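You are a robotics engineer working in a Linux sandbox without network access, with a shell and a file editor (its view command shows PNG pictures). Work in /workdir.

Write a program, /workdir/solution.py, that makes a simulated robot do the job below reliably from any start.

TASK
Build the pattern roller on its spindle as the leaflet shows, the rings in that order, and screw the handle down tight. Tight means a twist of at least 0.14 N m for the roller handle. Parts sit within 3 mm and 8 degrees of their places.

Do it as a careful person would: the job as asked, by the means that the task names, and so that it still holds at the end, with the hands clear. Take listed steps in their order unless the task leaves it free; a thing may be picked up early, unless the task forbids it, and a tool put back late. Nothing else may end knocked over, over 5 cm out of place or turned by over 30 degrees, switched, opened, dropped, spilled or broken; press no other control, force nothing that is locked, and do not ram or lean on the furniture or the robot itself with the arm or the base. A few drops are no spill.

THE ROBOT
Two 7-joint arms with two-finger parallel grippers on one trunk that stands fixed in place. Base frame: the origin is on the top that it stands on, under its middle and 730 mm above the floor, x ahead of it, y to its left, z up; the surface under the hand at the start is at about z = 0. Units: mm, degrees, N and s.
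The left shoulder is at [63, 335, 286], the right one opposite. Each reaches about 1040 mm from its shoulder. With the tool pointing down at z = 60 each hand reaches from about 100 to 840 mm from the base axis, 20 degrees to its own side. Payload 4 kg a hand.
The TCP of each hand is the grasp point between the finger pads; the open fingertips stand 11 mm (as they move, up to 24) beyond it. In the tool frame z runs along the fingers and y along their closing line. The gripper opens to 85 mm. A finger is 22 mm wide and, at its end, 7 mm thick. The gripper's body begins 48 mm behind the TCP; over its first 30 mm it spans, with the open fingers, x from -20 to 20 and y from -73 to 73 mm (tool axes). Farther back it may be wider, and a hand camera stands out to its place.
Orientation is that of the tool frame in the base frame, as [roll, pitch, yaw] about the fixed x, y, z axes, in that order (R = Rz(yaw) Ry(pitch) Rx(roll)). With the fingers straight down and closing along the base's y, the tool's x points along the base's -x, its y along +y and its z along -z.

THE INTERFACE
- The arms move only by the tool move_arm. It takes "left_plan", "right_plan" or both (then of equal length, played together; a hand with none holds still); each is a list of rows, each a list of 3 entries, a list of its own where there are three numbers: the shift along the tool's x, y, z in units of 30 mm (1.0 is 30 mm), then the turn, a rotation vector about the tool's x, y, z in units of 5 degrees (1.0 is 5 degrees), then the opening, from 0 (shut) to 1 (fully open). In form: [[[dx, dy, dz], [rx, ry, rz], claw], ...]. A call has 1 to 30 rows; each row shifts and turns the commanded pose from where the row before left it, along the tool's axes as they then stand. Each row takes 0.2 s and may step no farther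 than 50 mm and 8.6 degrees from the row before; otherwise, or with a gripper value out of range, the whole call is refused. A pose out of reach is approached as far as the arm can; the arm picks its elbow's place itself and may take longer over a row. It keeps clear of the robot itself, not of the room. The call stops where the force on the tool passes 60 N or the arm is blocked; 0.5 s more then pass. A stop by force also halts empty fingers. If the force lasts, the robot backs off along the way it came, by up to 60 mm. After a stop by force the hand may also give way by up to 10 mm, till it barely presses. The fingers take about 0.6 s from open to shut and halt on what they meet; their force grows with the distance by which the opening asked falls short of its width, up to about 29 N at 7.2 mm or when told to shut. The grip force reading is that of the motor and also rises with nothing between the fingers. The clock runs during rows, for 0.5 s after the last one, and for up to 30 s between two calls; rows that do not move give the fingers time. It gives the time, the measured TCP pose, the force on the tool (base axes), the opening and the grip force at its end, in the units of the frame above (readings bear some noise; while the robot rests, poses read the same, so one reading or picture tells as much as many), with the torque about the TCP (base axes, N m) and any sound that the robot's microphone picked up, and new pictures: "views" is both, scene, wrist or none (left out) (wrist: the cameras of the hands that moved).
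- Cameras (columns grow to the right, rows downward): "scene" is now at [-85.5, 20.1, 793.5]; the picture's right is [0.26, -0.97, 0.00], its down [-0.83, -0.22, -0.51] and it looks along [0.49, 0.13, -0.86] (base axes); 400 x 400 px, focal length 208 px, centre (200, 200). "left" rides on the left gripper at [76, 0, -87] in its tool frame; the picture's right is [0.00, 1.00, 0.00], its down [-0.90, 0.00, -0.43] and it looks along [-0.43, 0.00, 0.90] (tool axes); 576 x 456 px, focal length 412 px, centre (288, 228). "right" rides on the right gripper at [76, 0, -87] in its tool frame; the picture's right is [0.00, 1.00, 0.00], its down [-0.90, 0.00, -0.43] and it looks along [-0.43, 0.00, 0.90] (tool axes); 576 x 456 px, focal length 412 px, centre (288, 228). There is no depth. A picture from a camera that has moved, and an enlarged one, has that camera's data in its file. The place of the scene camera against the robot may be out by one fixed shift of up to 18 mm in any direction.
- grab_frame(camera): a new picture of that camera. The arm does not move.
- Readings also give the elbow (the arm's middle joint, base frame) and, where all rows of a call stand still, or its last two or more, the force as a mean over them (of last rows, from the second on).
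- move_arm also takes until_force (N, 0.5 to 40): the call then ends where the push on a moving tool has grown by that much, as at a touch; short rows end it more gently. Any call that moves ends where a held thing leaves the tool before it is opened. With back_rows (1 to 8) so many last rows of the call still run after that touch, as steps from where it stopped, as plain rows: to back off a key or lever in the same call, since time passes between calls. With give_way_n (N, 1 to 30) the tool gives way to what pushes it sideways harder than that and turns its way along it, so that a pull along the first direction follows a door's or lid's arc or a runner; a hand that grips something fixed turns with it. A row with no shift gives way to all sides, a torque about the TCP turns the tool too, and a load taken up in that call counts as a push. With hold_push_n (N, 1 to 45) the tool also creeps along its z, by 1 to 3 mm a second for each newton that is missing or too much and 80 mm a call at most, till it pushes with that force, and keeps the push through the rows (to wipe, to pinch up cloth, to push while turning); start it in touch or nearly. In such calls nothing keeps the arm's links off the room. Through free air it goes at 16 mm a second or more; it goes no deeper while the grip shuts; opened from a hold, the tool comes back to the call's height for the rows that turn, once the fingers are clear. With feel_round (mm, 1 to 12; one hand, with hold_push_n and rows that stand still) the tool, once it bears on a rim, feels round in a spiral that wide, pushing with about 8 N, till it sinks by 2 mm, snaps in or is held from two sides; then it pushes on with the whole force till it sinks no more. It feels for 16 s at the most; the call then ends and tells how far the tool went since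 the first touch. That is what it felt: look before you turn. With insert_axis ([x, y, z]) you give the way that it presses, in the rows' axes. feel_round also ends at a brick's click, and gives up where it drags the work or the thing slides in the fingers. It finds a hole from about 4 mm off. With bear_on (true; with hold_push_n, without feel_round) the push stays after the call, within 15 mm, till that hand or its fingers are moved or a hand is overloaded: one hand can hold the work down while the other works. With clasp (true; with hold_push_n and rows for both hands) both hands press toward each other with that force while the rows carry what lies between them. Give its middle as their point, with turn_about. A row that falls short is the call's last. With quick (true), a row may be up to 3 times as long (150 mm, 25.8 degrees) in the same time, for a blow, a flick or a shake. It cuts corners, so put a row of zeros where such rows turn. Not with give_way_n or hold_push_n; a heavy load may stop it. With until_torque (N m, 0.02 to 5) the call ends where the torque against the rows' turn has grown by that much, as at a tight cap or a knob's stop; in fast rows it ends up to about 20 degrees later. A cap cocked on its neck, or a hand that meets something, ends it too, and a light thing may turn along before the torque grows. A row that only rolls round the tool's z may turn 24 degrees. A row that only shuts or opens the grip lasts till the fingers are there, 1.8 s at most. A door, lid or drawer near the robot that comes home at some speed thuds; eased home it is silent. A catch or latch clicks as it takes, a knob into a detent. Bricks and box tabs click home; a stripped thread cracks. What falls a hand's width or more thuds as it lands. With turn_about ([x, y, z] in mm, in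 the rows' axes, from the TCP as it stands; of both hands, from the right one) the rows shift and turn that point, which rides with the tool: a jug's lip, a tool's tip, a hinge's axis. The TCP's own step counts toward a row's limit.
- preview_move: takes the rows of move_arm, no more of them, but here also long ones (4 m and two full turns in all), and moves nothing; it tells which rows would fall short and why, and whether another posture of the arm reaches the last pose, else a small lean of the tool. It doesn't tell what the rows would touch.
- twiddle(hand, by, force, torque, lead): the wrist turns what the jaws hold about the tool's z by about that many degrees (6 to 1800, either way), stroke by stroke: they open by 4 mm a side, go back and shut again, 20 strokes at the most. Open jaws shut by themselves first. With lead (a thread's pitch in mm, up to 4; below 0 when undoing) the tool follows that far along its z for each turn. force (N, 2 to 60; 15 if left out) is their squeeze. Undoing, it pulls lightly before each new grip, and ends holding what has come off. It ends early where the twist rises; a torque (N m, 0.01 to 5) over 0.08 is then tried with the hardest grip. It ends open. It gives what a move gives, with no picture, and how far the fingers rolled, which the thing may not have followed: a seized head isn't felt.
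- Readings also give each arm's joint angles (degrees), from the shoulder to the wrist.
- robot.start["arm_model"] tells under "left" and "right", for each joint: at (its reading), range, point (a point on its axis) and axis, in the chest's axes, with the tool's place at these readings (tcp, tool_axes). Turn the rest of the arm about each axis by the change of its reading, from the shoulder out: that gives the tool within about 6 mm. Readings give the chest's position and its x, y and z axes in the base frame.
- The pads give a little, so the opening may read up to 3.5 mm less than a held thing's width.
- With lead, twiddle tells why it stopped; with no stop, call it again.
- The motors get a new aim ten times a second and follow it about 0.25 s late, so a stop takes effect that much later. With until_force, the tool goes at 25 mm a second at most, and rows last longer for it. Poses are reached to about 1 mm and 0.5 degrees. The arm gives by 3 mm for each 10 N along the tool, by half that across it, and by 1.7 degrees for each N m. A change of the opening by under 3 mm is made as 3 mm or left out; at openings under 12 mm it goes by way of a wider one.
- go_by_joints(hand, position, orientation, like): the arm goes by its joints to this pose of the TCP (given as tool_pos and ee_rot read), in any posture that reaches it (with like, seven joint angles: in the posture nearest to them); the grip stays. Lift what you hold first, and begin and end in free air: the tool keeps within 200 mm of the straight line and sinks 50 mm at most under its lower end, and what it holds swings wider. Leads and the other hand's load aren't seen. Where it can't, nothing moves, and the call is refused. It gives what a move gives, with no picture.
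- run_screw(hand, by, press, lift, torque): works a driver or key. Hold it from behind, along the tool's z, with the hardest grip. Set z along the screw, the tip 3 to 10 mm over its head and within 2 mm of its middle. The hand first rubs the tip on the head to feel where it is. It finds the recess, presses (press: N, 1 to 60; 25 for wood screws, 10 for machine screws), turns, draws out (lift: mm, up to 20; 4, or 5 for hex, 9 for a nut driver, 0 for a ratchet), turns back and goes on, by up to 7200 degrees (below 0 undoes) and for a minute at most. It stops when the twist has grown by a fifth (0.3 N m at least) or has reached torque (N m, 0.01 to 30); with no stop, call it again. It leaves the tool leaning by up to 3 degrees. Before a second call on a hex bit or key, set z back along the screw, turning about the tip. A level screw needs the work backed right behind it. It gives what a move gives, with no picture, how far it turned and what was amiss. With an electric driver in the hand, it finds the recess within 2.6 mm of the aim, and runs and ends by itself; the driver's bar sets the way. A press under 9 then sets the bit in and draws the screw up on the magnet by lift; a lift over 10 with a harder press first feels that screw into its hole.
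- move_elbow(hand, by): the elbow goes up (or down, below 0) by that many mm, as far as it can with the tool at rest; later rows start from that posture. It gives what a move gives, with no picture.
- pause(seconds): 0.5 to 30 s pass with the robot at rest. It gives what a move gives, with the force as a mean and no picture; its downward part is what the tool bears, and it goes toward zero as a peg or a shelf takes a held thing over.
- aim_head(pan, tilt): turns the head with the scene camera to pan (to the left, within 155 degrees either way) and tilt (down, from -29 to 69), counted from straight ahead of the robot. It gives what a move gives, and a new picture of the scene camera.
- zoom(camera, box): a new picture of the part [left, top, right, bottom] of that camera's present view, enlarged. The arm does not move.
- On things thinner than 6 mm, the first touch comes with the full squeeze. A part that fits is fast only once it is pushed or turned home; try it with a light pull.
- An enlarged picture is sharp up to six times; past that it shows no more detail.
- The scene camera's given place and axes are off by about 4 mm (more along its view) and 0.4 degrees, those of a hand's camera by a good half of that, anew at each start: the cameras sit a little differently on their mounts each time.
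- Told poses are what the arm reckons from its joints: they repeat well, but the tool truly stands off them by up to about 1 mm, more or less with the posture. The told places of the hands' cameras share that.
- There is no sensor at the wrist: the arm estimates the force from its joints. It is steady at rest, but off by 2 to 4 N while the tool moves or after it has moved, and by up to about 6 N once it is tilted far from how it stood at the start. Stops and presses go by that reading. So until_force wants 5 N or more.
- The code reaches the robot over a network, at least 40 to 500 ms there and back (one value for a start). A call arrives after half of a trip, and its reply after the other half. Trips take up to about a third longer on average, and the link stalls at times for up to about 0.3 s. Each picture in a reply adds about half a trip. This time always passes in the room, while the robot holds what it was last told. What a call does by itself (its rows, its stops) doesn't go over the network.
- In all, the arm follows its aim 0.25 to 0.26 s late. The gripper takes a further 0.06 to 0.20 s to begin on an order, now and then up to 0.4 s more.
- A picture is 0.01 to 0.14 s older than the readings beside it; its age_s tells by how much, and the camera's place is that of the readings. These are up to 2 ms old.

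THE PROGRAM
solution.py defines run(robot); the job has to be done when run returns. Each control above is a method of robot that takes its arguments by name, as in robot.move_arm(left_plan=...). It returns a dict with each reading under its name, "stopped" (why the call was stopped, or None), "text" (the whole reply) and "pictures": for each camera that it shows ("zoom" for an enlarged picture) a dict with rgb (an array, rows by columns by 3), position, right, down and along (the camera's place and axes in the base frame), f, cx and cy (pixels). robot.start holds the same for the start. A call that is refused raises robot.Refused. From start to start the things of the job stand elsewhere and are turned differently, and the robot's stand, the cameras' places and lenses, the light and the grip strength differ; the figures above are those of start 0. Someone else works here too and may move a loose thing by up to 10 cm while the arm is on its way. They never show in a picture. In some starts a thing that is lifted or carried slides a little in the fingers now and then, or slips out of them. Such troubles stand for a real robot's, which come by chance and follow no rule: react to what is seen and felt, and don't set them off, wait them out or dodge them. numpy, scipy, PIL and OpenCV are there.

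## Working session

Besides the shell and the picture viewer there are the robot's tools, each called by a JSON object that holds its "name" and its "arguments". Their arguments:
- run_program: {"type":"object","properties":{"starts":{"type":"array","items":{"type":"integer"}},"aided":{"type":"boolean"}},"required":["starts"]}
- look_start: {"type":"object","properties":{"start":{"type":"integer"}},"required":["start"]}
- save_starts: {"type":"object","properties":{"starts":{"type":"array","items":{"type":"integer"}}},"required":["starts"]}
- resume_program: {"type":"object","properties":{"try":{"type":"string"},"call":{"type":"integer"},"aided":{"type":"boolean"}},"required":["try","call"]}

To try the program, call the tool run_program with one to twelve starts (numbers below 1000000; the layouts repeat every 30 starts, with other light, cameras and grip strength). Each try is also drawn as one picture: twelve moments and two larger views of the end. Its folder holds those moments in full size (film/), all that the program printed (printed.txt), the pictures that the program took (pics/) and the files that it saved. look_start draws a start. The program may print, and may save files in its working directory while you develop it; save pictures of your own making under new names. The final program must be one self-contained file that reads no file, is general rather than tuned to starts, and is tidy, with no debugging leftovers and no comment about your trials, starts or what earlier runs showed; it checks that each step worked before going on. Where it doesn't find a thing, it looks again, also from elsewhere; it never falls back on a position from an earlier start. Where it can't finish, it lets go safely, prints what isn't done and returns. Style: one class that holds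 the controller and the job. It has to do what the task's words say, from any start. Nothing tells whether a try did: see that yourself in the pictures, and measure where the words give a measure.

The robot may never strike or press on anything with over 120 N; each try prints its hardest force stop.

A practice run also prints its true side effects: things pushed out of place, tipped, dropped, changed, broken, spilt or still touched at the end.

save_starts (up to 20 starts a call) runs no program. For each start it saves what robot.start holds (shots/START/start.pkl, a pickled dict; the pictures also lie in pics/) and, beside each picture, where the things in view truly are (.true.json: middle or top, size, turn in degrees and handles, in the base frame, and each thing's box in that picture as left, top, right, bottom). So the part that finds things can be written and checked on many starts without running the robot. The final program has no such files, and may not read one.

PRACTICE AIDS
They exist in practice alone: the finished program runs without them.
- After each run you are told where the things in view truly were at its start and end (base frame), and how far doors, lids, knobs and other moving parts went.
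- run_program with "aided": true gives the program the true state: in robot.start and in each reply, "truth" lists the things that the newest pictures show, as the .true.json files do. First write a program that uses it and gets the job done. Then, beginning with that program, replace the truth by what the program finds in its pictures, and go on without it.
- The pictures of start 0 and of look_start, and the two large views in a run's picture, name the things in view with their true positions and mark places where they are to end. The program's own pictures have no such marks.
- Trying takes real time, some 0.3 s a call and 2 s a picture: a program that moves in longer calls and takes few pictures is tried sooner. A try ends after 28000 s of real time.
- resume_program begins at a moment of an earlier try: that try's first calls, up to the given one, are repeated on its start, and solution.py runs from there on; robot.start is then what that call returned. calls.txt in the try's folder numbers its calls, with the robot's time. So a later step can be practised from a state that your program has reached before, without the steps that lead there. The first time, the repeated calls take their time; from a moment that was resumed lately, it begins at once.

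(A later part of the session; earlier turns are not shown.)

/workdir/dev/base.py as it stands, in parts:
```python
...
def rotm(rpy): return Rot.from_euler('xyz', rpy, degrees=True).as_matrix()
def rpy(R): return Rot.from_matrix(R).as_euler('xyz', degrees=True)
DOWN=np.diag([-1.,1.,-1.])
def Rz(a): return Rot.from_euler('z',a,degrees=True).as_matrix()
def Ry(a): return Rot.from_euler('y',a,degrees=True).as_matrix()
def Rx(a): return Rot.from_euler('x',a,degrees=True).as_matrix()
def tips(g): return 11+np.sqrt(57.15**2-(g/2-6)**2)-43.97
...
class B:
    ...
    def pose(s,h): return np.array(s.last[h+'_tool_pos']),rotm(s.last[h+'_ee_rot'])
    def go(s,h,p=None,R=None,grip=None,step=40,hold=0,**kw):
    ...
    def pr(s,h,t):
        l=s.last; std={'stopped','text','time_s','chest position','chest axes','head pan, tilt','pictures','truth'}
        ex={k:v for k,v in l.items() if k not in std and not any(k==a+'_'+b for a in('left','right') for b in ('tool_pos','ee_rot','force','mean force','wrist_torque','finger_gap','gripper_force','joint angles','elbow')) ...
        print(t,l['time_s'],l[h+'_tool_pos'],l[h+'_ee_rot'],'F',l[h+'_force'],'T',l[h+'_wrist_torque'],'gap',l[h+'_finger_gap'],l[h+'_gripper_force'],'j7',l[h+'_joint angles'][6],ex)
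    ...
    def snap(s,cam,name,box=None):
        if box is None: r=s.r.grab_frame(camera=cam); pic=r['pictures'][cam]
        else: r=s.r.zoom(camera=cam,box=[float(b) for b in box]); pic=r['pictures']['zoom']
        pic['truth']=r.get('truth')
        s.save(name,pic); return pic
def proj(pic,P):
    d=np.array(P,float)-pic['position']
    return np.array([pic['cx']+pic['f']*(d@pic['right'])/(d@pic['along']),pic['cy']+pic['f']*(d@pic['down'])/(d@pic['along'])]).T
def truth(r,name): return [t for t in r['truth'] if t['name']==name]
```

View /workdir/pics/m.png

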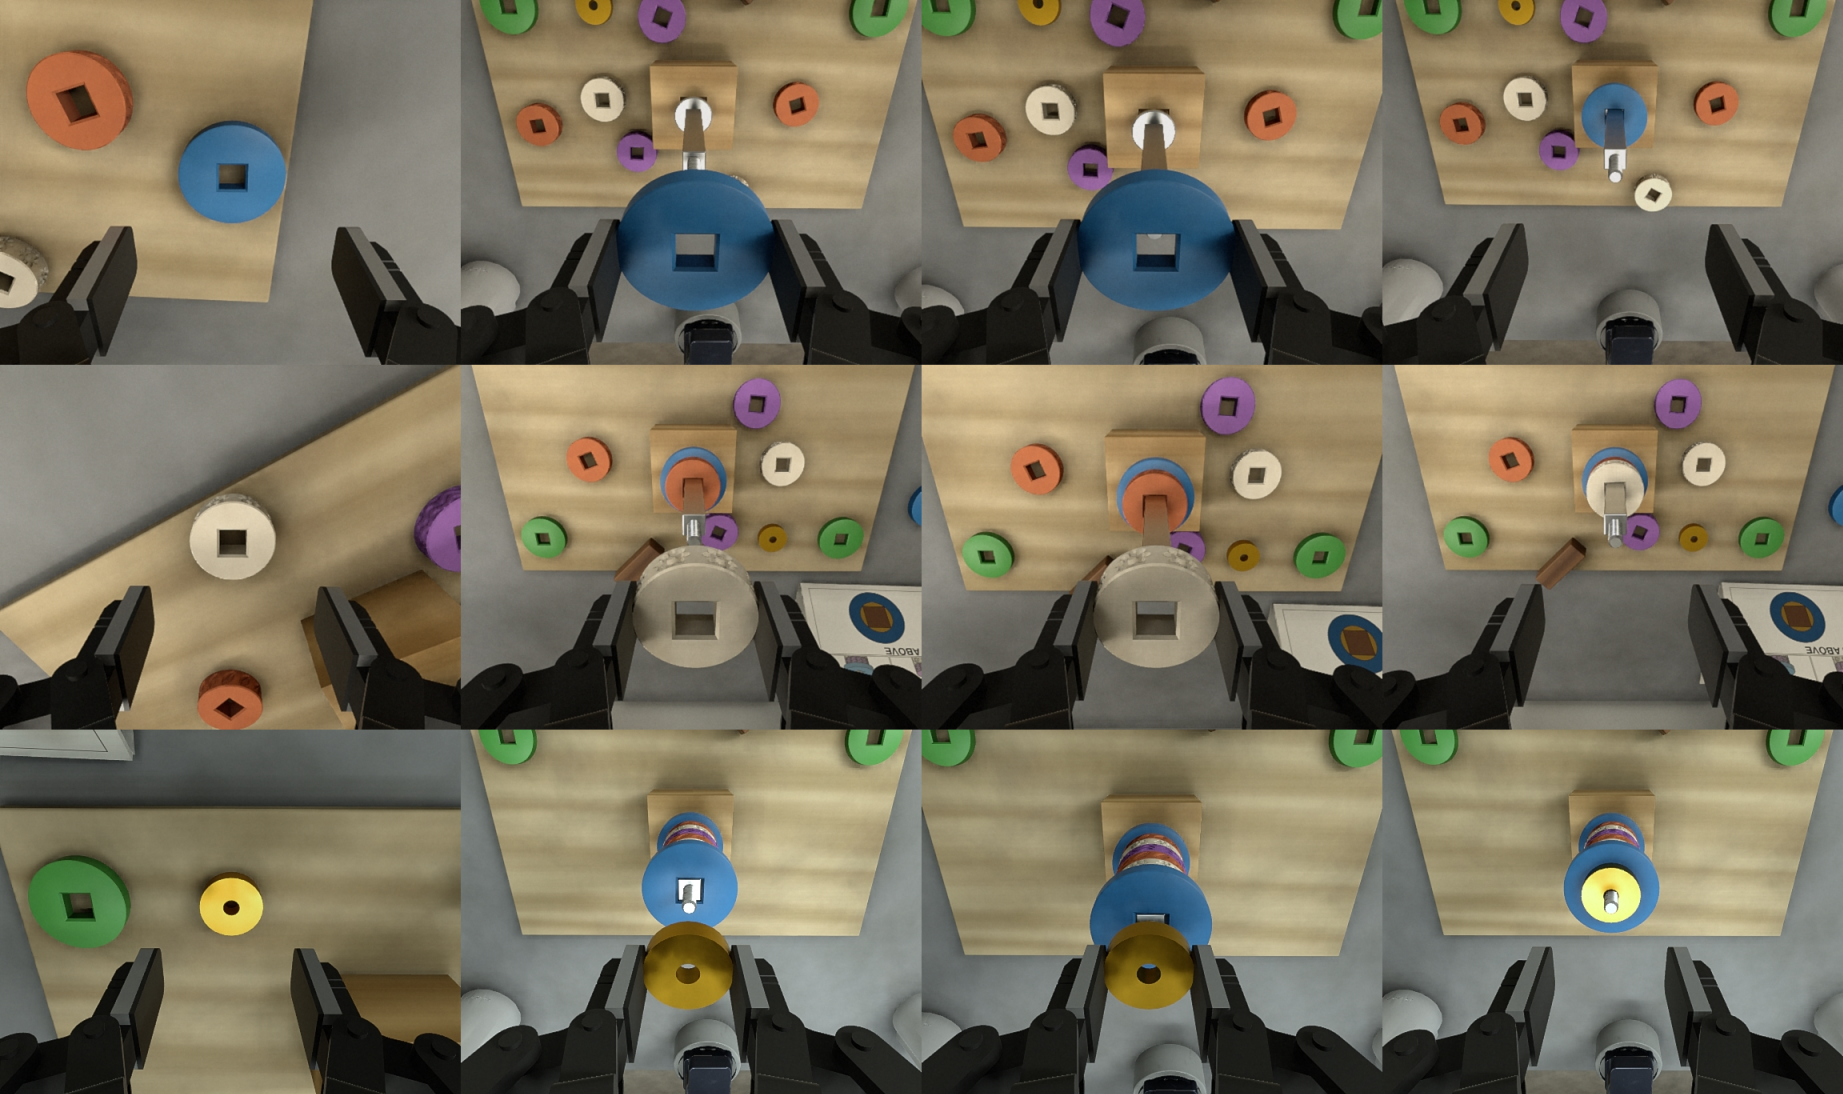

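```bash
cd /workdir
cat > dev/e5.py <<'EOF'
def run(robot):
    b=B(robot)
    sp=np.array([343,25,0.]); c=np.array([466,-41,24.])
    b.go('left',[330,300,380],Rz(270)@DOWN)
    h='right'
    b.go(h,[380,-100,320],Rz(-135)@DOWN,grip=40/85)
    b.go(h,c+[0,0,290]); b.snap(h,'h_high')
    b.go(h,c+[0,0,90]); b.snap(h,'h_above')
    b.go(h,[466,-41,12+3+tips(24)],step=15);b.pr(h,'down')
    b.go(h,grip=0);b.pr(h,'shut')
    b.go(h,c+[0,0,290]); b.snap(h,'h_held')
    M=np.array([400,0,360.])
    R1=Rx(45)@Rz(-90)@DOWN
    off=tips(24)+3-12
    b.go(h,M-R1[:,2]*off,R1);b.pr(h,'present')
    R2=Rx(-45)@Rz(-90)@DOWN
    g='left'
    b.go(g,M-R2[:,2]*140,R2,grip=45/85);b.pr(g,'pre'); b.snap(g,'h_pre'); b.snap(h,'h_pre_r')
    R1b=R1@Rz(179)
    b.go(h,M-R1[:,2]*off,R1b);b.pr(h,'flip'); b.snap(g,'h_pre2')
    pic=b.snap('scene','h_sc')
    b.go(h,M-R1[:,2]*off,R1);b.pr(h,'present')
    b.go(g,M-R2[:,2]*(14+tips(24)),R2,step=15,hold=1);b.pr(g,'at'); b.snap(g,'h_at'); b.snap(h,'h_at_r')
    u=proj(pic,M); b.snap('scene','h_scz',[u[0]-50,u[1]-50,u[0]+50,u[1]+50])
    b.go(g,grip=0);b.pr(g,'shut');b.pr(h,'')
    b.go(h,grip=50/85,hold=2);b.pr(g,'rel')
    b.go(h,M-R1[:,2]*120)
    b.go(h,[330,-350,380],Rz(-90)@DOWN)
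    L=34+14+tips(24)
    b.go(g,sp+[0,0,225+L+50],Rz(180)@DOWN);b.pr(g,'hover'); p=b.snap(g,'h_hover'); print(truth(p,'roller handle'))
    b.go(g,sp+[0,0,225+L+4],hold=1);b.pr(g,'near'); p=b.snap(g,'h_near'); print(truth(p,'roller handle'))
    b.go(g,sp+[0,0,225+L-16],step=2,until_force=6);b.pr(g,'touch'); p=b.snap(g,'h_touch'); print(truth(p,'roller handle'))
    for i in range(2):
        b.last=robot.twiddle(hand=g,by=720,lead=1.25,torque=0.25);b.pr(g,'tw');b.cmd[g]=b.pose(g); p=b.snap(g,'h_tw%d'%i); print(truth(p,'roller handle'))
EOF
cat dev/base.py dev/e5.py > solution.py
```

```text
(no output)
```

{"name": "resume_program", "arguments": {"try": "runs/007_start4", "call": 142, "aided": true}}

```text
start 4: the program ran to its end; ended at 290 s after 36 calls; force stops 0; side effects: none; picture: runs/008_start4/film.png
truly, at the start (base frame, mm): blue guide ring middle [303.0, -163.0, 17.0], turned 93.0 degrees; leaf pattern ring middle [314.0, 197.0, 20.0], turned -84.0 degrees; daisy pattern ring middle [227.0, -24.0, 20.0], turned 61.0 degrees; wave pattern ring middle [423.0, 56.0, 20.0], turned 158.0 degrees; leaf pattern ring middle [339.0, -87.0, 20.0], turned 20.0 degrees; daisy pattern ring middle [343.0, 122.0, 20.0], turned -90.0 degrees; wave pattern ring middle [283.0, 89.0, 20.0], turned -94.0 degrees; blue guide ring middle [393.0, 316.0, 5.0], turned 34.0 degrees; brass collar middle [433.0, 122.0, 17.0], turned -90.0 degrees; roller handle middle [466.0, -41.0, 24.0], turned 135.0 degrees; roller spindle middle [343.0, 25.0, 121.0], turned -90.0 degrees; green guide ring middle [433.0, -155.0, 17.0], turned -90.0 degrees; pattern roller ware board middle [343.0, 25.0, 34.0], turned -90.0 degrees; green guide ring middle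 [433.0, 205.0, 17.0], turned -90.0 degrees
truly, at the end (base frame, mm): blue guide ring middle [343.0, 25.0, 96.0], turned 90.0 degrees; leaf pattern ring middle [343.0, 25.0, 108.0], turned -90.0 degrees; daisy pattern ring middle [343.0, 25.0, 123.0], turned 91.0 degrees; wave pattern ring middle [343.0, 25.0, 138.0], turned -180.0 degrees; leaf pattern ring middle [343.0, 25.0, 153.0], turned -1.0 degrees; daisy pattern ring middle [343.0, 25.0, 168.0], turned -90.0 degrees; wave pattern ring middle [343.0, 25.0, 183.0], turned -90.0 degrees; blue guide ring middle [343.0, 25.0, 195.0], turned -1.0 degrees; brass collar middle [344.0, 25.0, 205.0], turned -90.0 degrees; roller handle middle [466.0, -41.0, 24.0], turned 135.0 degrees; roller spindle middle [343.0, 25.0, 121.0], turned -90.0 degrees; pattern roller ware board middle [343.0, 25.0, 34.0], turned -90.0 degrees; green guide ring middle [433.0, -155.0, 17.0], turned -90.0 degrees; green guide ring middle [433.0, 205.0, 17.0], turned -90.0 degrees
f reach, approached as far as the arm can': 'row 3 (row 3: joint 6, 7 at its end (1 is at the shoulder); short by 6.0 mm and 4.0 degrees)'}
pre 257.0 [399.7, 98.3, 460.0] [-180.0, 44.6, 90.1] F [0.5, -0.8, -2.1] T [0.04, -0.18, 0.08] gap 44.0 0.2 j7 -86.3 {}
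flip 258.9 [278.2, -392.2, 408.5] [-176.4, -13.1, 109.1] F [0.6, -0.7, 0.6] T [0.27, 0.12, -0.25] gap 0.0 26.5 j7 -175.6 {'right hand out of reach, approached as far as the arm can': 'row 1 (row 1: joint 6, 7 at its end (1 is at the shoulder); short by 1.0 mm and 7.0 degrees)'}
present 265.2 [278.3, -391.9, 408.2] [176.1, 13.0, -72.0] F [-0.2, -2.5, -0.7] T [0.56, 0.02, -0.22] gap 0.0 26.6 j7 -40.4 {}
at 267.5 [399.6, 26.2, 387.2] [-180.0, 44.7, 90.2] F [2.1, -0.6, 0.5] T [0.14, 0.05, -0.14] gap 44.0 0.0 j7 -83.0 {}
shut 270.2 [399.6, 26.2, 387.1] [-180.0, 44.7, 90.2] F [2.1, -0.6, 0.5] T [0.14, 0.05, -0.14] gap 0.0 26.2 j7 -83.0 {}
 270.2 [278.2, -392.0, 408.2] [176.1, 12.9, -72.2] F [-0.1, -2.5, -0.8] T [0.55, 0.02, -0.22] gap 0.0 26.7 j7 -40.5 {}
rel 272.2 [399.6, 26.2, 387.1] [-180.0, 44.7, 90.2] F [2.1, -0.6, 0.4] T [0.14, 0.05, -0.14] gap 0.0 25.6 j7 -83.0 {}
hover 278.8 [342.8, 24.5, 347.5] [-179.9, -0.1, 0.0] F [-0.4, 1.4, 0.3] T [-0.2, -0.22, 0.01] gap 0.0 26.4 j7 -40.9 {}
[{'name': 'roller handle', 'centre': [466.0, -41.0, 24.0], 'size': [24.0, 24.0, 68.0], 'yaw': 135.0, 'tilt': 90, 'foot_top_z': [12.0, 36.0]}]
near 280.6 [342.6, 25.0, 301.3] [-179.9, -0.1, 0.1] F [0.4, 0.6, -2.2] T [-0.2, -0.02, -0.01] gap 0.0 26.0 j7 -40.5 {}
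[{'name': 'roller handle', 'centre': [466.0, -41.0, 24.0], 'size': [24.0, 24.0, 68.0], 'yaw': 135.0, 'tilt': 90, 'foot_top_z': [12.0, 36.0]}]
touch 283.9 [342.9, 24.8, 281.2] [-179.9, -0.1, 0.2] F [1.3, 1.0, 0.1] T [-0.24, 0.1, 0.04] gap 0.0 26.1 j7 -40.2 {}
[{'name': 'roller handle', 'centre': [466.0, -41.0, 24.0], 'size': [24.0, 24.0, 68.0], 'yaw': 135.0, 'tilt': 90, 'foot_top_z': [12.0, 36.0]}]
tw 286.6 [342.8, 24.8, 281.4] [-179.9, -0.1, 0.1] F [1.4, 0.9, 0.0] T [-0.23, 0.1, 0.04] gap 0.0 25.7 j7 -40.2 {'fingers rolled': 0.0, 'strokes': 0}
[{'name': 'roller handle', 'centre': [466.0, -41.0, 24.0], 'size': [24.0, 24.0, 68.0], 'yaw': 135.0, 'tilt': 90, 'foot_top_z': [12.0, 36.0]}]
tw 289.4 [342.8, 24.8, 281.4] [-179.9, -0.1, 0.1] F [1.4, 1.0, 0.1] T [-0.24, 0.1, 0.04] gap 0.0 26.2 j7 -40.2 {'fingers rolled': 0.0, 'strokes': 0}
[{'name': 'roller handle', 'centre': [466.0, -41.0, 24.0], 'size': [24.0, 24.0, 68.0], 'yaw': 135.0, 'tilt': 90, 'foot_top_z': [12.0, 36.0]}]
```

```bash
cd /workdir; cut -c1-400 runs/008_start4/printed.txt | head -8; cat runs/008_start4/calls.txt | sed -n 140,155p
```

```text
down 249.5 [301.7, -381.7, 118.1] [179.8, 0.0, 96.9] F [0.4, -1.5, 1.6] T [0.25, -0.17, -0.17] gap 40.4 0.2 j7 -160.9 {}
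shut 250.8 [301.8, -381.4, 118.4] [179.8, 0.1, 96.9] F [0.5, -1.4, 1.6] T [0.23, -0.16, -0.17] gap 0.0 26.3 j7 -160.9 {}
present 254.9 [278.8, -391.2, 409.3] [-176.5, -13.6, 110.0] F [0.8, -0.4, 0.7] T [0.3, 0.08, -0.22] gap 0.0 26.2 j7 -175.3 {'right hand out of reach, approached as far as the arm can': 'row 3 (row 3: joint 6, 7 at its end (1 is at the shoulder); short by 6.0 mm and 4.0 degrees)'}
pre 257.0 [399.7, 98.3, 460.0] [-180.0, 44.6, 90.1] F [0.5, -0.8, -2.1] T [0.04, -0.18, 0.08] gap 44.0 0.2 j7 -86.3 {}
flip 258.9 [278.2, -392.2, 408.5] [-176.4, -13.1, 109.1] F [0.6, -0.7, 0.6] T [0.27, 0.12, -0.25] gap 0.0 26.5 j7 -175.6 {'right hand out of reach, approached as far as the arm can': 'row 1 (row 1: joint 6, 7 at its end (1 is at the shoulder); short by 1.0 mm and 7.0 degrees)'}
present 265.2 [278.3, -391.9, 408.2] [176.1, 13.0, -72.0] F [-0.2, -2.5, -0.7] T [0.56, 0.02, -0.22] gap 0.0 26.6 j7 -40.4 {}
at 267.5 [399.6, 26.2, 387.2] [-180.0, 44.7, 90.2] F [2.1, -0.6, 0.5] T [0.14, 0.05, -0.14] gap 44.0 0.0 j7 -83.0 {}
shut 270.2 [399.6, 26.2, 387.1] [-180.0, 44.7, 90.2] F [2.1, -0.6, 0.5] T [0.14, 0.05, -0.14] gap 0.0 26.2 j7 -83.0 {}
140 236.6 s move_arm
141 237.8 s move_arm
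142 238.1 s grab_frame
143 241.6 s move_arm
144 243.1 s move_arm
145 244.1 s move_arm
146 244.3 s grab_frame
147 247.0 s move_arm
148 247.3 s grab_frame
149 249.5 s move_arm
150 250.8 s move_arm
151 253.0 s move_arm
152 253.3 s grab_frame
153 254.9 s move_arm
154 257.0 s move_arm
155 257.3 s grab_frame
```

```bash
cd /workdir && python - <<'EOF'
import pickle,numpy as np,glob
for i in range(9):
    for n in ('above','hover','in'):
        p=pickle.load(open(f'runs/007_start4/r{i}_{n}.pkl','rb')); r=p['reading']
        h='left' if np.linalg.norm(p['position']-r['left_tool_pos'])<130 else 'right'
        print(i,n,h,r[h+'_tool_pos'],round(r[h+'_ee_rot'][2]-180),r[h+'_joint angles'],r[h+'_elbow'])
print(r['text'])
for n in ('h_high','h_above'):
    r=pickle.load(open(f'runs/008_start4/{n}.pkl','rb'))['reading']; print(r['text'])
EOF
```

```text
0 above right [302.8, -163.8, 97.1] -177 [-94.4, -58.7, -85.2, 129.7, -62.2, 74.0, 44.5] [75.8, 32.0, 498.9]
0 hover right [342.6, 25.3, 296.1] -180 [-87.6, -51.6, -80.6, 81.5, -52.5, 102.6, -3.1] [36.1, 2.9, 541.9]
0 in right [343.0, 24.9, 181.8] -180 [-86.9, -59.5, -86.6, 94.5, -59.4, 90.6, 2.7] [28.9, 35.0, 494.1]
1 above left [313.9, 196.7, 99.9] -174 [3.7, 22.0, -30.0, 131.3, 21.0, 31.5, -56.0] [214.9, 325.9, 677.0]
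1 hover left [342.9, 24.3, 297.6] -180 [14.7, 21.4, -45.7, 88.8, 15.3, 76.3, -62.2] [206.0, 299.1, 679.1]
1 in left [343.2, 24.8, 179.6] -180 [17.9, 28.8, -42.0, 102.5, 22.7, 57.3, -68.7] [252.0, 275.0, 656.0]
2 above right [227.8, -24.1, 100.8] -29 [25.3, 34.1, -50.1, 120.4, 38.9, 43.2, 50.6] [272.9, -237.8, 637.0]
2 hover right [343.5, 25.0, 298.6] -360 [13.3, 35.3, -67.9, 81.2, 32.7, 84.9, 99.9] [294.2, -284.1, 633.1]
2 in right [343.2, 24.8, 180.7] 0 [14.4, 42.3, -63.2, 94.7, 40.3, 68.8, 92.8] [333.0, -269.0, 600.9]
3 above left [423.0, 55.9, 98.5] -202 [33.9, 34.4, -4.5, 101.6, 3.7, 44.3, -18.2] [260.0, 202.0, 633.2]
3 hover left [342.9, 24.9, 296.7] -180 [43.6, 15.7, -4.4, 90.0, 1.3, 74.3, -48.2] [145.9, 255.1, 691.0]
3 in left [342.9, 24.2, 179.4] -180 [43.8, 22.8, -4.5, 103.3, 2.2, 53.8, -49.1] [180.9, 221.2, 674.3]
4 above right [339.7, -87.8, 100.7] -250 [-92.4, -67.0, -84.3, 116.1, -66.7, 85.0, -41.5] [65.1, 60.0, 444.1]
4 hover right [342.9, 24.5, 299.1] -270 [-89.4, -58.1, -71.2, 81.2, -59.1, 110.6, -88.0] [47.2, 30.0, 503.1]
4 in right [343.4, 24.4, 181.1] -270 [-87.1, -62.7, -82.9, 94.5, -62.1, 94.3, -85.4] [30.1, 45.9, 473.1]
5 above left [342.8, 121.9, 97.4] -180 [49.1, 25.1, 17.1, 121.8, -12.6, 34.9, -22.9] [182.0, 197.8, 666.0]
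5 hover left [342.6, 24.4, 295.8] -180 [61.0, 15.7, 18.6, 90.8, -5.2, 74.3, -41.6] [121.1, 232.2, 690.1]
5 in left [344.1, 24.4, 186.9] -180 [59.0, 22.2, 16.6, 103.1, -7.6, 55.5, -39.2] [148.0, 195.0, 675.1]
6 above left [282.0, 90.1, 100.4] -274 [50.7, 22.2, 4.6, 125.5, -2.9, 32.6, 49.6] [165.1, 210.1, 674.9]
6 hover left [342.3, 24.9, 298.7] -270 [52.9, 15.5, 7.5, 89.9, -1.8, 74.9, 44.7] [132.9, 242.9, 691.3]
6 in left [342.1, 25.6, 199.1] -270 [51.8, 20.9, 6.1, 101.8, -2.2, 57.5, 45.1] [158.0, 214.9, 678.9]
7 above left [391.1, 317.6, 86.7] -146 [23.3, 26.0, 28.0, 126.3, -22.2, 32.4, -13.0] [234.1, 261.9, 663.0]
7 hover left [342.3, 24.6, 295.6] -180 [59.3, 15.6, 16.1, 90.7, -4.4, 74.2, -42.4] [122.9, 234.0, 691.0]
7 in left [342.6, 25.0, 218.4] -180 [58.1, 19.7, 14.9, 100.2, -5.7, 60.8, -41.3] [140.0, 211.1, 681.1]
8 above left [432.4, 123.6, 97.2] -180 [40.5, 32.0, 16.3, 107.9, -12.4, 41.9, -17.3] [234.0, 189.0, 642.0]
8 hover left [342.5, 24.5, 300.1] -180 [58.2, 15.7, 14.8, 89.7, -4.0, 75.5, -42.8] [125.2, 235.2, 691.0]
8 in left [342.7, 24.7, 225.4] -180 [57.2, 19.4, 13.7, 99.0, -5.1, 62.5, -41.8] [141.0, 214.0, 682.0]
time_s: 234.4
left_tool_pos: [342.7, 24.7, 225.4]
left_ee_rot: [-179.8, 0.2, 0.0]
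left_force: [-0.1, 1.0, 2.1]
left_wrist_torque: [-0.07, -0.14, 0.11]
left_finger_gap: 34.0
left_gripper_force: 38.5
left_joint angles: [57.2, 19.4, 13.7, 99.0, -5.1, 62.5, -41.8]
left_elbow: [141.0, 214.0, 682.0]
right_tool_pos: [300.2, -384.2, 394.8]
right_ee_rot: [179.8, 0.0, 97.0]
right_force: [-0.6, 0.5, -0.2]
right_wrist_torque: [0.03, -0.09, -0.19]
right_finger_gap: 56.4
right_gripper_force: 0.0
right_joint angles: [-135.9, -48.4, -41.7, 97.9, -34.4, 117.5, -175.3]
right_elbow: [283.0, -104.0, 562.1]
left joints allow a turn about the tool's z of: [290.0, -190.0]
chest position: [0.1, 0.2, 285.7]
chest axes: [[1.0, 0.0, 0.0], [0.0, 1.0, 0.0], [0.0, 0.0, 1.0]]
head pan, tilt: [3.9, 60.8]
time_s: 244.1
left_tool_pos: [329.0, 299.7, 381.7]
left_ee_rot: [179.7, -0.2, 90.0]
left_force: [0.8, -0.4, -2.8]
left_wrist_torque: [0.0, -0.02, 0.03]
left_finger_gap: 44.0
left_gripper_force: 0.0
left_joint angles: [44.6, -8.4, 32.1, 99.3, 4.7, 87.7, -103.0]
left_elbow: [22.9, 374.9, 702.9]
right_tool_pos: [299.8, -380.4, 391.9]
right_ee_rot: [179.8, 0.1, 97.0]
right_force: [-0.3, -1.8, 0.1]
right_wrist_torque: [0.31, 0.01, -0.24]
right_finger_gap: 40.4
right_gripper_force: 0.1
right_joint angles: [-135.4, -48.9, -41.4, 98.5, -34.4, 117.5, -175.3]
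right_elbow: [283.0, -100.0, 559.0]
right hand out of reach, approached as far as the arm can: row 1 (row 1: joint 6, 7 at its end (1 is at the shoulder); short by 33.0 mm and 0.0 degrees)
right joints allow a turn about the tool's z of: [0.0, -360.0]
chest position: [0.1, 0.2, 285.7]
chest axes: [[1.0, 0.0, 0.0], [0.0, 1.0, 0.0], [0.0, 0.0, 1.0]]
head pan, tilt: [3.9, 60.8]
time_s: 247.0
left_tool_pos: [329.0, 299.7, 381.7]
left_ee_rot: [179.8, -0.2, 90.0]
left_force: [0.8, -0.5, -2.8]
left_wrist_torque: [0.0, -0.02, 0.03]
left_finger_gap: 44.0
left_gripper_force: 0.1
left_joint angles: [44.6, -8.4, 32.1, 99.3, 4.7, 87.7, -103.0]
left_elbow: [22.9, 374.9, 702.9]
right_tool_pos: [301.0, -381.4, 192.9]
right_ee_rot: [179.8, 0.1, 97.0]
right_force: [-0.2, -1.6, 1.8]
right_wrist_torque: [0.24, -0.01, -0.07]
right_finger_gap: 40.4
right_gripper_force: 0.0
right_joint angles: [-138.0, -63.4, -55.4, 128.4, -48.1, 96.8, -165.6]
right_elbow: [335.9, -70.9, 470.1]
right joints allow a turn about the tool's z of: [20.0, -360.0]
chest position: [0.1, 0.2, 285.7]
chest axes: [[1.0, 0.0, 0.0], [0.0, 1.0, 0.0], [0.0, 0.0, 1.0]]
head pan, tilt: [3.9, 60.8]
```

View /workdir/runs/007_start4/film.png

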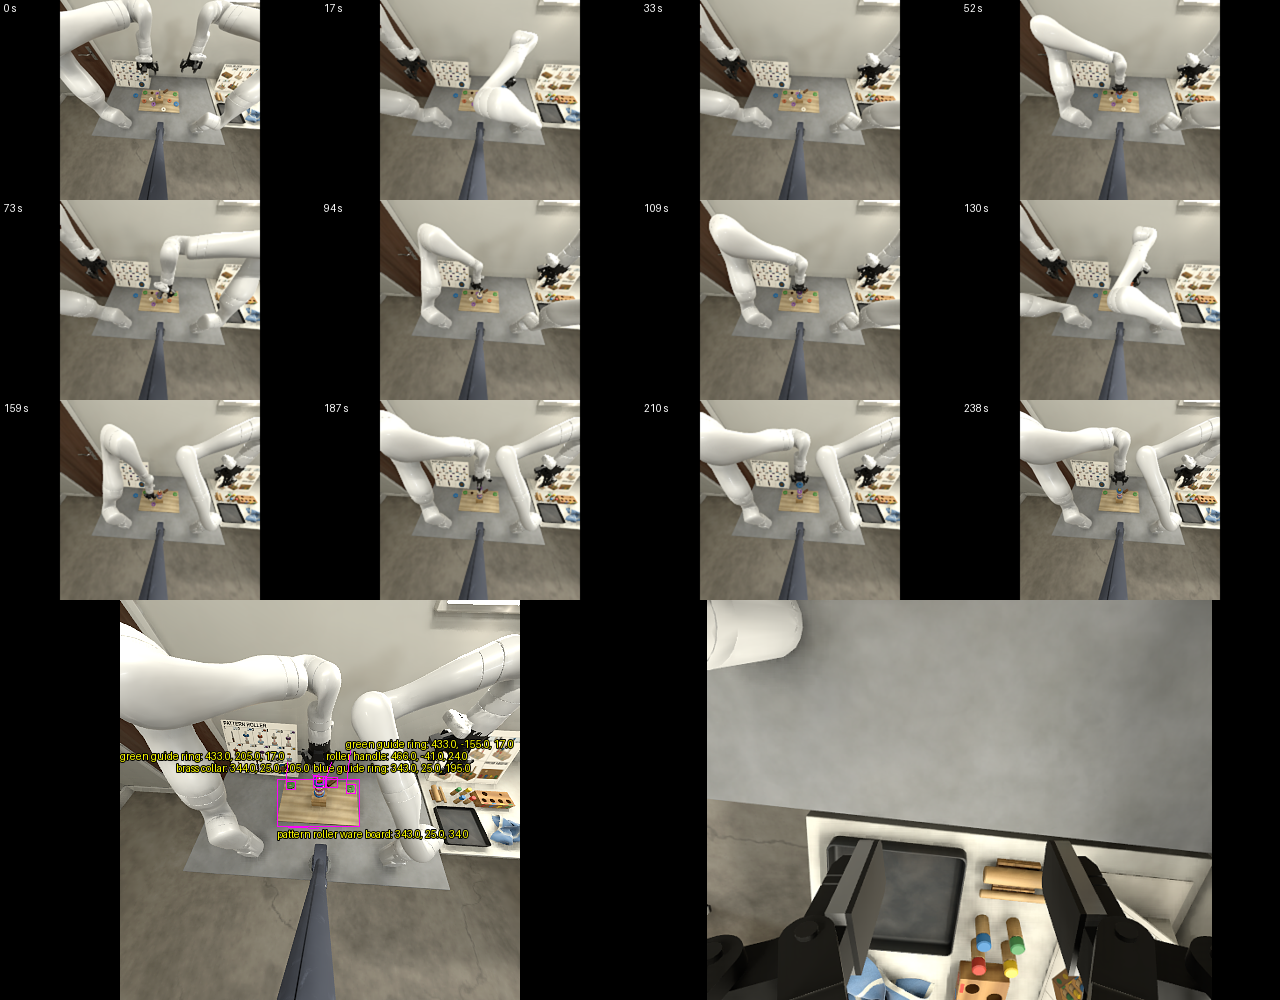

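```bash
cd /workdir
cat >> dev/base.py <<'EOF'
def like(h,p,R):
    sg=1 if h=='right' else -1
    w=np.array(p)-R[:,2]*309.5-np.array([60,-330*sg,285.8])
    az=np.arctan2(w[1],w[0]); r=np.hypot(w[0],w[1]); d=min(np.linalg.norm(w),730); L1,L2=420.8,314.4
    j4=np.pi-np.arccos((L1**2+L2**2-d*d)/(2*L1*L2))
    j2=np.arctan2(r,w[2])-np.arccos((L1**2+d*d-L2**2)/(2*L1*d))
    F=Rz(np.degrees(az))@Ry(np.degrees(j2+j4))
    a,b,c=Rot.from_matrix(F.T@R).as_euler('ZYZ',degrees=True)
    j7=(-sg*c+180+180)%360-180
    return [float(x) for x in (sg*np.degrees(az),np.degrees(j2),0,np.degrees(j4),-sg*a,b,j7)]
def jgo(s,h,p,R):
    l=like(h,p,R)
    s.last=s.r.go_by_joints(hand=h,position=[float(x) for x in p],orientation=[float(x) for x in rpy(R)],like=l)
    s.cmd[h]=(np.array(p,float),R); s.pr(h,'jgo'); print('    like',np.round(l),s.last[h+'_joint angles'])
B.jgo=jgo
EOF
python - <<'EOF'
import re
s=open('/workdir/dev/e5.py').read()
s=s.replace("b.go('left',[330,300,380],Rz(270)@DOWN)","b.jgo('left',[330,300,380],Rz(270)@DOWN)")
s=s.replace("b.go(h,[380,-100,320],Rz(-135)@DOWN,grip=40/85)\n    b.go(h,c+[0,0,290])","b.jgo(h,[380,-300,400],Rz(-135)@DOWN)\n    b.jgo(h,c+[0,0,290],Rz(-135)@DOWN); b.go(h,grip=40/85);b.pr(h,'zero')")
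s=s.replace("b.go(h,M-R1[:,2]*off,R1);b.pr(h,'present')\n    R2","b.jgo(h,M-R1[:,2]*off,R1);b.pr(h,'present')\n    R2")
s=s.replace("b.go(g,M-R2[:,2]*140,R2,grip=45/85)","b.jgo(g,M-R2[:,2]*140,R2);b.go(g,grip=45/85)")
s=s.replace("b.go(g,sp+[0,0,225+L+50],Rz(180)@DOWN)","b.jgo(g,sp+[0,0,225+L+50],Rz(180)@DOWN)")
s=s.replace("b.go(h,[330,-350,380],Rz(-90)@DOWN)","b.jgo(h,[330,-350,380],Rz(-90)@DOWN)")
open('/workdir/dev/e5.py','w').write(s)
exec(open('/workdir/dev/base.py').read())
print(like('left',[342.9,24.9,296.7],Rz(180)@DOWN),like('left',[342.3,24.9,298.7],Rz(90)@DOWN),like('right',[349,-140,414],DOWN),like('right',[400,-100,400],Rz(-90)@DOWN))
print(like('left',[365.5,284.6,328.7],rotm([-179.8,37.9,-179.7])),'[31.1, -25.0, 5.4, 132.5, 27.7, 40.5, 138.2]')
print(like('right',[400,0,360],Rx(45)@Rz(-90)@DOWN),like('left',[400,26,387],Rx(-45)@Rz(-90)@DOWN))
EOF
cat dev/base.py dev/e5.py > solution.py
```

```text
[47.16218103357005, 15.625342729781012, 0.0, 90.03148897545596, 0.0, 74.34316829476305, -47.16218103357005] [47.22282654691381, 15.499110457188706, 0.0, 89.82653970608261, 0.0, 74.6743498367287, 42.77717345308619] [33.32249739936796, 4.359273611616813, 0.0, 82.33721603260948, -0.0, 93.3035103557737, 146.677502600632] [34.07719528013074, 13.243837960066884, 0.0, 74.18726274591013, -0.0, 92.568899294023, 55.92280471986925]
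[21.44279107964674, -24.67392122919864, 0.0, 132.3112270178272, 21.186525978655986, 38.36488149083831, 145.64069800804072] [31.1, -25.0, 5.4, 132.5, 27.7, 40.5, 138.2]
[18.103246170929328, 9.304183214709031, 0.0, 103.57085302392365, -49.89389016124206, 61.4902714419433, 94.72789735358151] [14.060103183242209, 7.046846755305503, 0.0, 101.03304858889976, -47.94130959332866, 67.49600220156456, -86.51594651113697]
```

{"name": "resume_program", "arguments": {"try": "runs/007_start4", "call": 142, "aided": true}}

```text
start 4: the program ran to its end; ended at 316 s after 38 calls; force stops 0; side effects: none; picture: runs/009_start4/film.png
truly, at the start (base frame, mm): blue guide ring middle [303.0, -163.0, 17.0], turned 93.0 degrees; leaf pattern ring middle [314.0, 197.0, 20.0], turned -84.0 degrees; daisy pattern ring middle [227.0, -24.0, 20.0], turned 61.0 degrees; wave pattern ring middle [423.0, 56.0, 20.0], turned 158.0 degrees; leaf pattern ring middle [339.0, -87.0, 20.0], turned 20.0 degrees; daisy pattern ring middle [343.0, 122.0, 20.0], turned -90.0 degrees; wave pattern ring middle [283.0, 89.0, 20.0], turned -94.0 degrees; blue guide ring middle [393.0, 316.0, 5.0], turned 34.0 degrees; brass collar middle [433.0, 122.0, 17.0], turned -90.0 degrees; roller handle middle [466.0, -41.0, 24.0], turned 135.0 degrees; roller spindle middle [343.0, 25.0, 121.0], turned -90.0 degrees; green guide ring middle [433.0, -155.0, 17.0], turned -90.0 degrees; pattern roller ware board middle [343.0, 25.0, 34.0], turned -90.0 degrees; green guide ring middle [433.0, 205.0, 17.0], turned -90.0 degrees
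truly, at the end (base frame, mm): blue guide ring middle [343.0, 25.0, 96.0], turned 90.0 degrees; leaf pattern ring middle [343.0, 25.0, 108.0], turned -90.0 degrees; daisy pattern ring middle [343.0, 25.0, 123.0], turned 91.0 degrees; wave pattern ring middle [343.0, 25.0, 138.0], turned -180.0 degrees; leaf pattern ring middle [343.0, 25.0, 153.0], turned -1.0 degrees; daisy pattern ring middle [343.0, 25.0, 168.0], turned -90.0 degrees; wave pattern ring middle [343.0, 25.0, 183.0], turned -90.0 degrees; blue guide ring middle [343.0, 25.0, 195.0], turned -1.0 degrees; brass collar middle [344.0, 25.0, 205.0], turned -90.0 degrees; roller handle middle [473.0, -44.0, 24.0], turned -1.0 degrees; roller spindle middle [343.0, 25.0, 121.0], turned -90.0 degrees; pattern roller ware board middle [343.0, 25.0, 34.0], turned -90.0 degrees; green guide ring middle [433.0, -155.0, 17.0], turned -90.0 degrees; green guide ring middle [433.0, 205.0, 17.0], turned -90.0 degrees
3 {}
flip 283.0 [399.9, -10.4, 370.8] [-179.3, 44.7, -88.8] F [-0.6, 0.4, -0.2] T [0.17, -0.23, -0.15] gap 0.0 31.0 j7 -84.2 {}
present 289.5 [400.0, -10.3, 370.8] [179.7, -45.1, 90.2] F [-0.4, 0.7, -1.0] T [0.29, -0.13, -0.14] gap 0.0 31.0 j7 94.0 {}
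at 291.8 [400.1, 26.6, 386.7] [-179.8, 45.0, 89.9] F [1.9, -0.8, -0.8] T [0.14, -0.06, -0.13] gap 44.0 0.1 j7 -86.8 {}
shut 294.6 [400.1, 26.8, 386.9] [-179.8, 45.0, 89.9] F [1.9, -0.9, -0.8] T [0.14, -0.06, -0.14] gap 0.0 30.2 j7 -86.8 {}
 294.6 [400.0, -10.3, 370.7] [179.8, -45.1, 90.1] F [0.0, 0.8, -0.9] T [0.29, -0.08, -0.1] gap 0.0 30.7 j7 93.9 {}
rel 296.4 [400.1, 26.8, 386.9] [-179.8, 45.0, 89.9] F [2.0, -0.8, -0.8] T [0.14, -0.06, -0.14] gap 0.0 30.0 j7 -86.8 {}
jgo 301.0 [330.2, -350.3, 380.6] [-179.9, 0.0, 90.2] F [1.4, -0.2, 1.1] T [0.17, 0.26, -0.24] gap 50.4 0.1 j7 94.2 {}
    like [-4. -6.  0. 99. -0. 87. 94.] [-0.4, -5.9, 3.6, 98.5, 0.4, 87.4, 94.2]
jgo 304.4 [343.4, 24.8, 346.6] [179.9, -0.1, -0.3] F [0.3, 0.6, -0.3] T [-0.22, -0.15, 0.11] gap 0.0 30.3 j7 -47.0 {}
    like [ 47.  14.   0.  83.   0.  83. -47.] [46.0, 14.3, -1.2, 82.6, 0.3, 83.0, -47.0]
hover 304.4 [343.4, 24.8, 346.6] [179.9, -0.1, -0.3] F [0.3, 0.6, -0.3] T [-0.22, -0.15, 0.11] gap 0.0 30.3 j7 -47.0 {}
[{'name': 'roller handle', 'centre': [473.0, -44.0, 24.0], 'size': [24.0, 24.0, 68.0], 'yaw': -1.0, 'tilt': 90, 'foot_top_z': [12.0, 36.0]}]
near 306.2 [343.2, 24.9, 300.6] [179.9, -0.1, -0.2] F [0.2, 0.8, 1.3] T [-0.06, 0.01, 0.03] gap 0.0 30.5 j7 -47.2 {}
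[{'name': 'roller handle', 'centre': [473.0, -44.0, 24.0], 'size': [24.0, 24.0, 68.0], 'yaw': -1.0, 'tilt': 90, 'foot_top_z': [12.0, 36.0]}]
touch 309.4 [343.6, 24.8, 280.9] [179.9, -0.1, -0.2] F [-1.0, -1.5, -0.1] T [0.19, -0.37, 0.07] gap 0.0 30.5 j7 -47.2 {}
[{'name': 'roller handle', 'centre': [473.0, -44.0, 24.0], 'size': [24.0, 24.0, 68.0], 'yaw': -1.0, 'tilt': 90, 'foot_top_z': [12.0, 36.0]}]
tw 312.3 [343.6, 24.7, 281.1] [179.9, -0.1, -0.2] F [-1.0, -1.5, -0.1] T [0.18, -0.37, 0.07] gap 0.0 31.2 j7 -47.2 {'fingers rolled': 0.0, 'strokes': 0}
[{'name': 'roller handle', 'centre': [473.0, -44.0, 24.0], 'size': [24.0, 24.0, 68.0], 'yaw': -1.0, 'tilt': 90, 'foot_top_z': [12.0, 36.0]}]
tw 315.1 [343.6, 24.7, 281.1] [179.9, -0.1, -0.2] F [-1.0, -1.5, -0.1] T [0.2, -0.38, 0.07] gap 0.0 30.1 j7 -47.2 {'fingers rolled': 0.0, 'strokes': 0}
[{'name': 'roller handle', 'centre': [473.0, -44.0, 24.0], 'size': [24.0, 24.0, 68.0], 'yaw': -1.0, 'tilt': 90, 'foot_top_z': [12.0, 36.0]}]
```

```bash
cd /workdir; d=$(ls -d runs/*/ | tail -1); echo $d; cut -c1-330 $d/printed.txt
```

```text
runs/009_start4/
jgo 241.9 [330.2, 300.0, 380.5] [-180.0, 0.1, 90.0] F [1.0, 0.6, 0.9] T [-0.14, 0.13, 0.08] gap 44.0 0.0 j7 -96.3 {}
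    like [  6.  -6.   0.  99.  -0.  87. -96.] [8.8, -5.9, 2.5, 98.5, 0.1, 87.3, -96.3]
jgo 253.6 [380.4, -300.4, 399.7] [-179.8, 0.0, 45.0] F [-1.2, -2.4, 1.1] T [0.26, -0.22, -0.15] gap 56.4 0.1 j7 39.7 {}
    like [ 5.  1.  0. 89. -0. 91. 40.] [-7.7, 1.5, -13.0, 88.0, 0.2, 90.6, 39.7]
jgo 256.5 [465.8, -40.6, 313.0] [-179.9, 0.1, 45.2] F [-0.7, -1.6, -0.3] T [0.35, -0.16, -0.2] gap 56.4 0.1 j7 9.4 {}
    like [35. 26.  0. 71. -0. 83. 10.] [34.3, 26.5, -1.6, 70.8, 0.6, 82.8, 9.4]
zero 257.9 [466.3, -40.6, 312.9] [-179.9, 0.1, 45.1] F [-0.3, -2.0, 0.1] T [0.33, -0.08, -0.22] gap 40.4 0.1 j7 9.3 {}
down 264.0 [466.8, -40.9, 57.9] [180.0, -0.3, 44.9] F [-9.0, -7.9, 35.2] T [-0.08, -0.02, -0.22] gap 41.6 6.9 j7 8.1 {}
shut 265.4 [471.2, -35.5, 59.9] [179.9, -0.7, 45.2] F [-2.0, 0.8, 34.2] T [-0.01, 0.17, -0.15] gap 0.0 27.9 j7 9.0 {}
STOP stopped in row 3 (right hand): the held thing left the tool; the commanded pose is now the measured one
jgo 272.5 [400.3, -10.3, 370.9] [-179.8, -44.8, 89.6] F [-1.3, 0.5, -2.0] T [0.33, -0.3, -0.37] gap 0.0 30.9 j7 93.6 {}
    like [ 16.   8.   0. 103. -49.  64.  94.] [14.9, 8.4, -1.7, 102.4, -48.6, 63.7, 93.6]
present 272.5 [400.3, -10.3, 370.9] [-179.8, -44.8, 89.6] F [-1.3, 0.5, -2.0] T [0.33, -0.3, -0.37] gap 0.0 30.9 j7 93.6 {}
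jgo 275.8 [400.2, 98.6, 458.6] [-179.8, 45.0, 90.0] F [0.2, -1.1, -0.9] T [0.23, -0.15, 0.1] gap 44.0 0.1 j7 -87.3 {}
    like [  2.   4.   0.  91. -45.  85. -88.] [6.8, 3.8, 5.3, 91.4, -45.5, 85.6, -87.3]
pre 276.8 [400.0, 98.6, 459.0] [-179.8, 45.0, 89.9] F [0.3, -1.2, -0.8] T [0.25, -0.18, 0.1] gap 44.0 0.0 j7 -87.3 {}
flip 283.0 [399.9, -10.4, 370.8] [-179.3, 44.7, -88.8] F [-0.6, 0.4, -0.2] T [0.17, -0.23, -0.15] gap 0.0 31.0 j7 -84.2 {}
present 289.5 [400.0, -10.3, 370.8] [179.7, -45.1, 90.2] F [-0.4, 0.7, -1.0] T [0.29, -0.13, -0.14] gap 0.0 31.0 j7 94.0 {}
at 291.8 [400.1, 26.6, 386.7] [-179.8, 45.0, 89.9] F [1.9, -0.8, -0.8] T [0.14, -0.06, -0.13] gap 44.0 0.1 j7 -86.8 {}
shut 294.6 [400.1, 26.8, 386.9] [-179.8, 45.0, 89.9] F [1.9, -0.9, -0.8] T [0.14, -0.06, -0.14] gap 0.0 30.2 j7 -86.8 {}
 294.6 [400.0, -10.3, 370.7] [179.8, -45.1, 90.1] F [0.0, 0.8, -0.9] T [0.29, -0.08, -0.1] gap 0.0 30.7 j7 93.9 {}
rel 296.4 [400.1, 26.8, 386.9] [-179.8, 45.0, 89.9] F [2.0, -0.8, -0.8] T [0.14, -0.06, -0.14] gap 0.0 30.0 j7 -86.8 {}
jgo 301.0 [330.2, -350.3, 380.6] [-179.9, 0.0, 90.2] F [1.4, -0.2, 1.1] T [0.17, 0.26, -0.24] gap 50.4 0.1 j7 94.2 {}
    like [-4. -6.  0. 99. -0. 87. 94.] [-0.4, -5.9, 3.6, 98.5, 0.4, 87.4, 94.2]
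jgo 304.4 [343.4, 24.8, 346.6] [179.9, -0.1, -0.3] F [0.3, 0.6, -0.3] T [-0.22, -0.15, 0.11] gap 0.0 30.3 j7 -47.0 {}
    like [ 47.  14.   0.  83.   0.  83. -47.] [46.0, 14.3, -1.2, 82.6, 0.3, 83.0, -47.0]
hover 304.4 [343.4, 24.8, 346.6] [179.9, -0.1, -0.3] F [0.3, 0.6, -0.3] T [-0.22, -0.15, 0.11] gap 0.0 30.3 j7 -47.0 {}
[{'name': 'roller handle', 'centre': [473.0, -44.0, 24.0], 'size': [24.0, 24.0, 68.0], 'yaw': -1.0, 'tilt': 90, 'foot_top_z': [12.0, 36.0]}]
near 306.2 [343.2, 24.9, 300.6] [179.9, -0.1, -0.2] F [0.2, 0.8, 1.3] T [-0.06, 0.01, 0.03] gap 0.0 30.5 j7 -47.2 {}
[{'name': 'roller handle', 'centre': [473.0, -44.0, 24.0], 'size': [24.0, 24.0, 68.0], 'yaw': -1.0, 'tilt': 90, 'foot_top_z': [12.0, 36.0]}]
touch 309.4 [343.6, 24.8, 280.9] [179.9, -0.1, -0.2] F [-1.0, -1.5, -0.1] T [0.19, -0.37, 0.07] gap 0.0 30.5 j7 -47.2 {}
[{'name': 'roller handle', 'centre': [473.0, -44.0, 24.0], 'size': [24.0, 24.0, 68.0], 'yaw': -1.0, 'tilt': 90, 'foot_top_z': [12.0, 36.0]}]
tw 312.3 [343.6, 24.7, 281.1] [179.9, -0.1, -0.2] F [-1.0, -1.5, -0.1] T [0.18, -0.37, 0.07] gap 0.0 31.2 j7 -47.2 {'fingers rolled': 0.0, 'strokes': 0}
[{'name': 'roller handle', 'centre': [473.0, -44.0, 24.0], 'size': [24.0, 24.0, 68.0], 'yaw': -1.0, 'tilt': 90, 'foot_top_z': [12.0, 36.0]}]
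tw 315.1 [343.6, 24.7, 281.1] [179.9, -0.1, -0.2] F [-1.0, -1.5, -0.1] T [0.2, -0.38, 0.07] gap 0.0 30.1 j7 -47.2 {'fingers rolled': 0.0, 'strokes': 0}
[{'name': 'roller handle', 'centre': [473.0, -44.0, 24.0], 'size': [24.0, 24.0, 68.0], 'yaw': -1.0, 'tilt': 90, 'foot_top_z': [12.0, 36.0]}]
```

View /workdir/runs/009_start4/h_above.png

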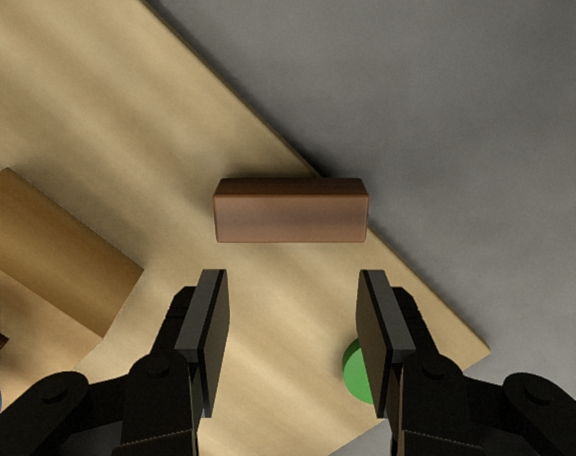

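```bash
cd /workdir && sed -i 's/Rz(-135)/Rz(-45)/g' dev/e5.py && cat dev/base.py dev/e5.py > solution.py
```

```text
(no output)
```

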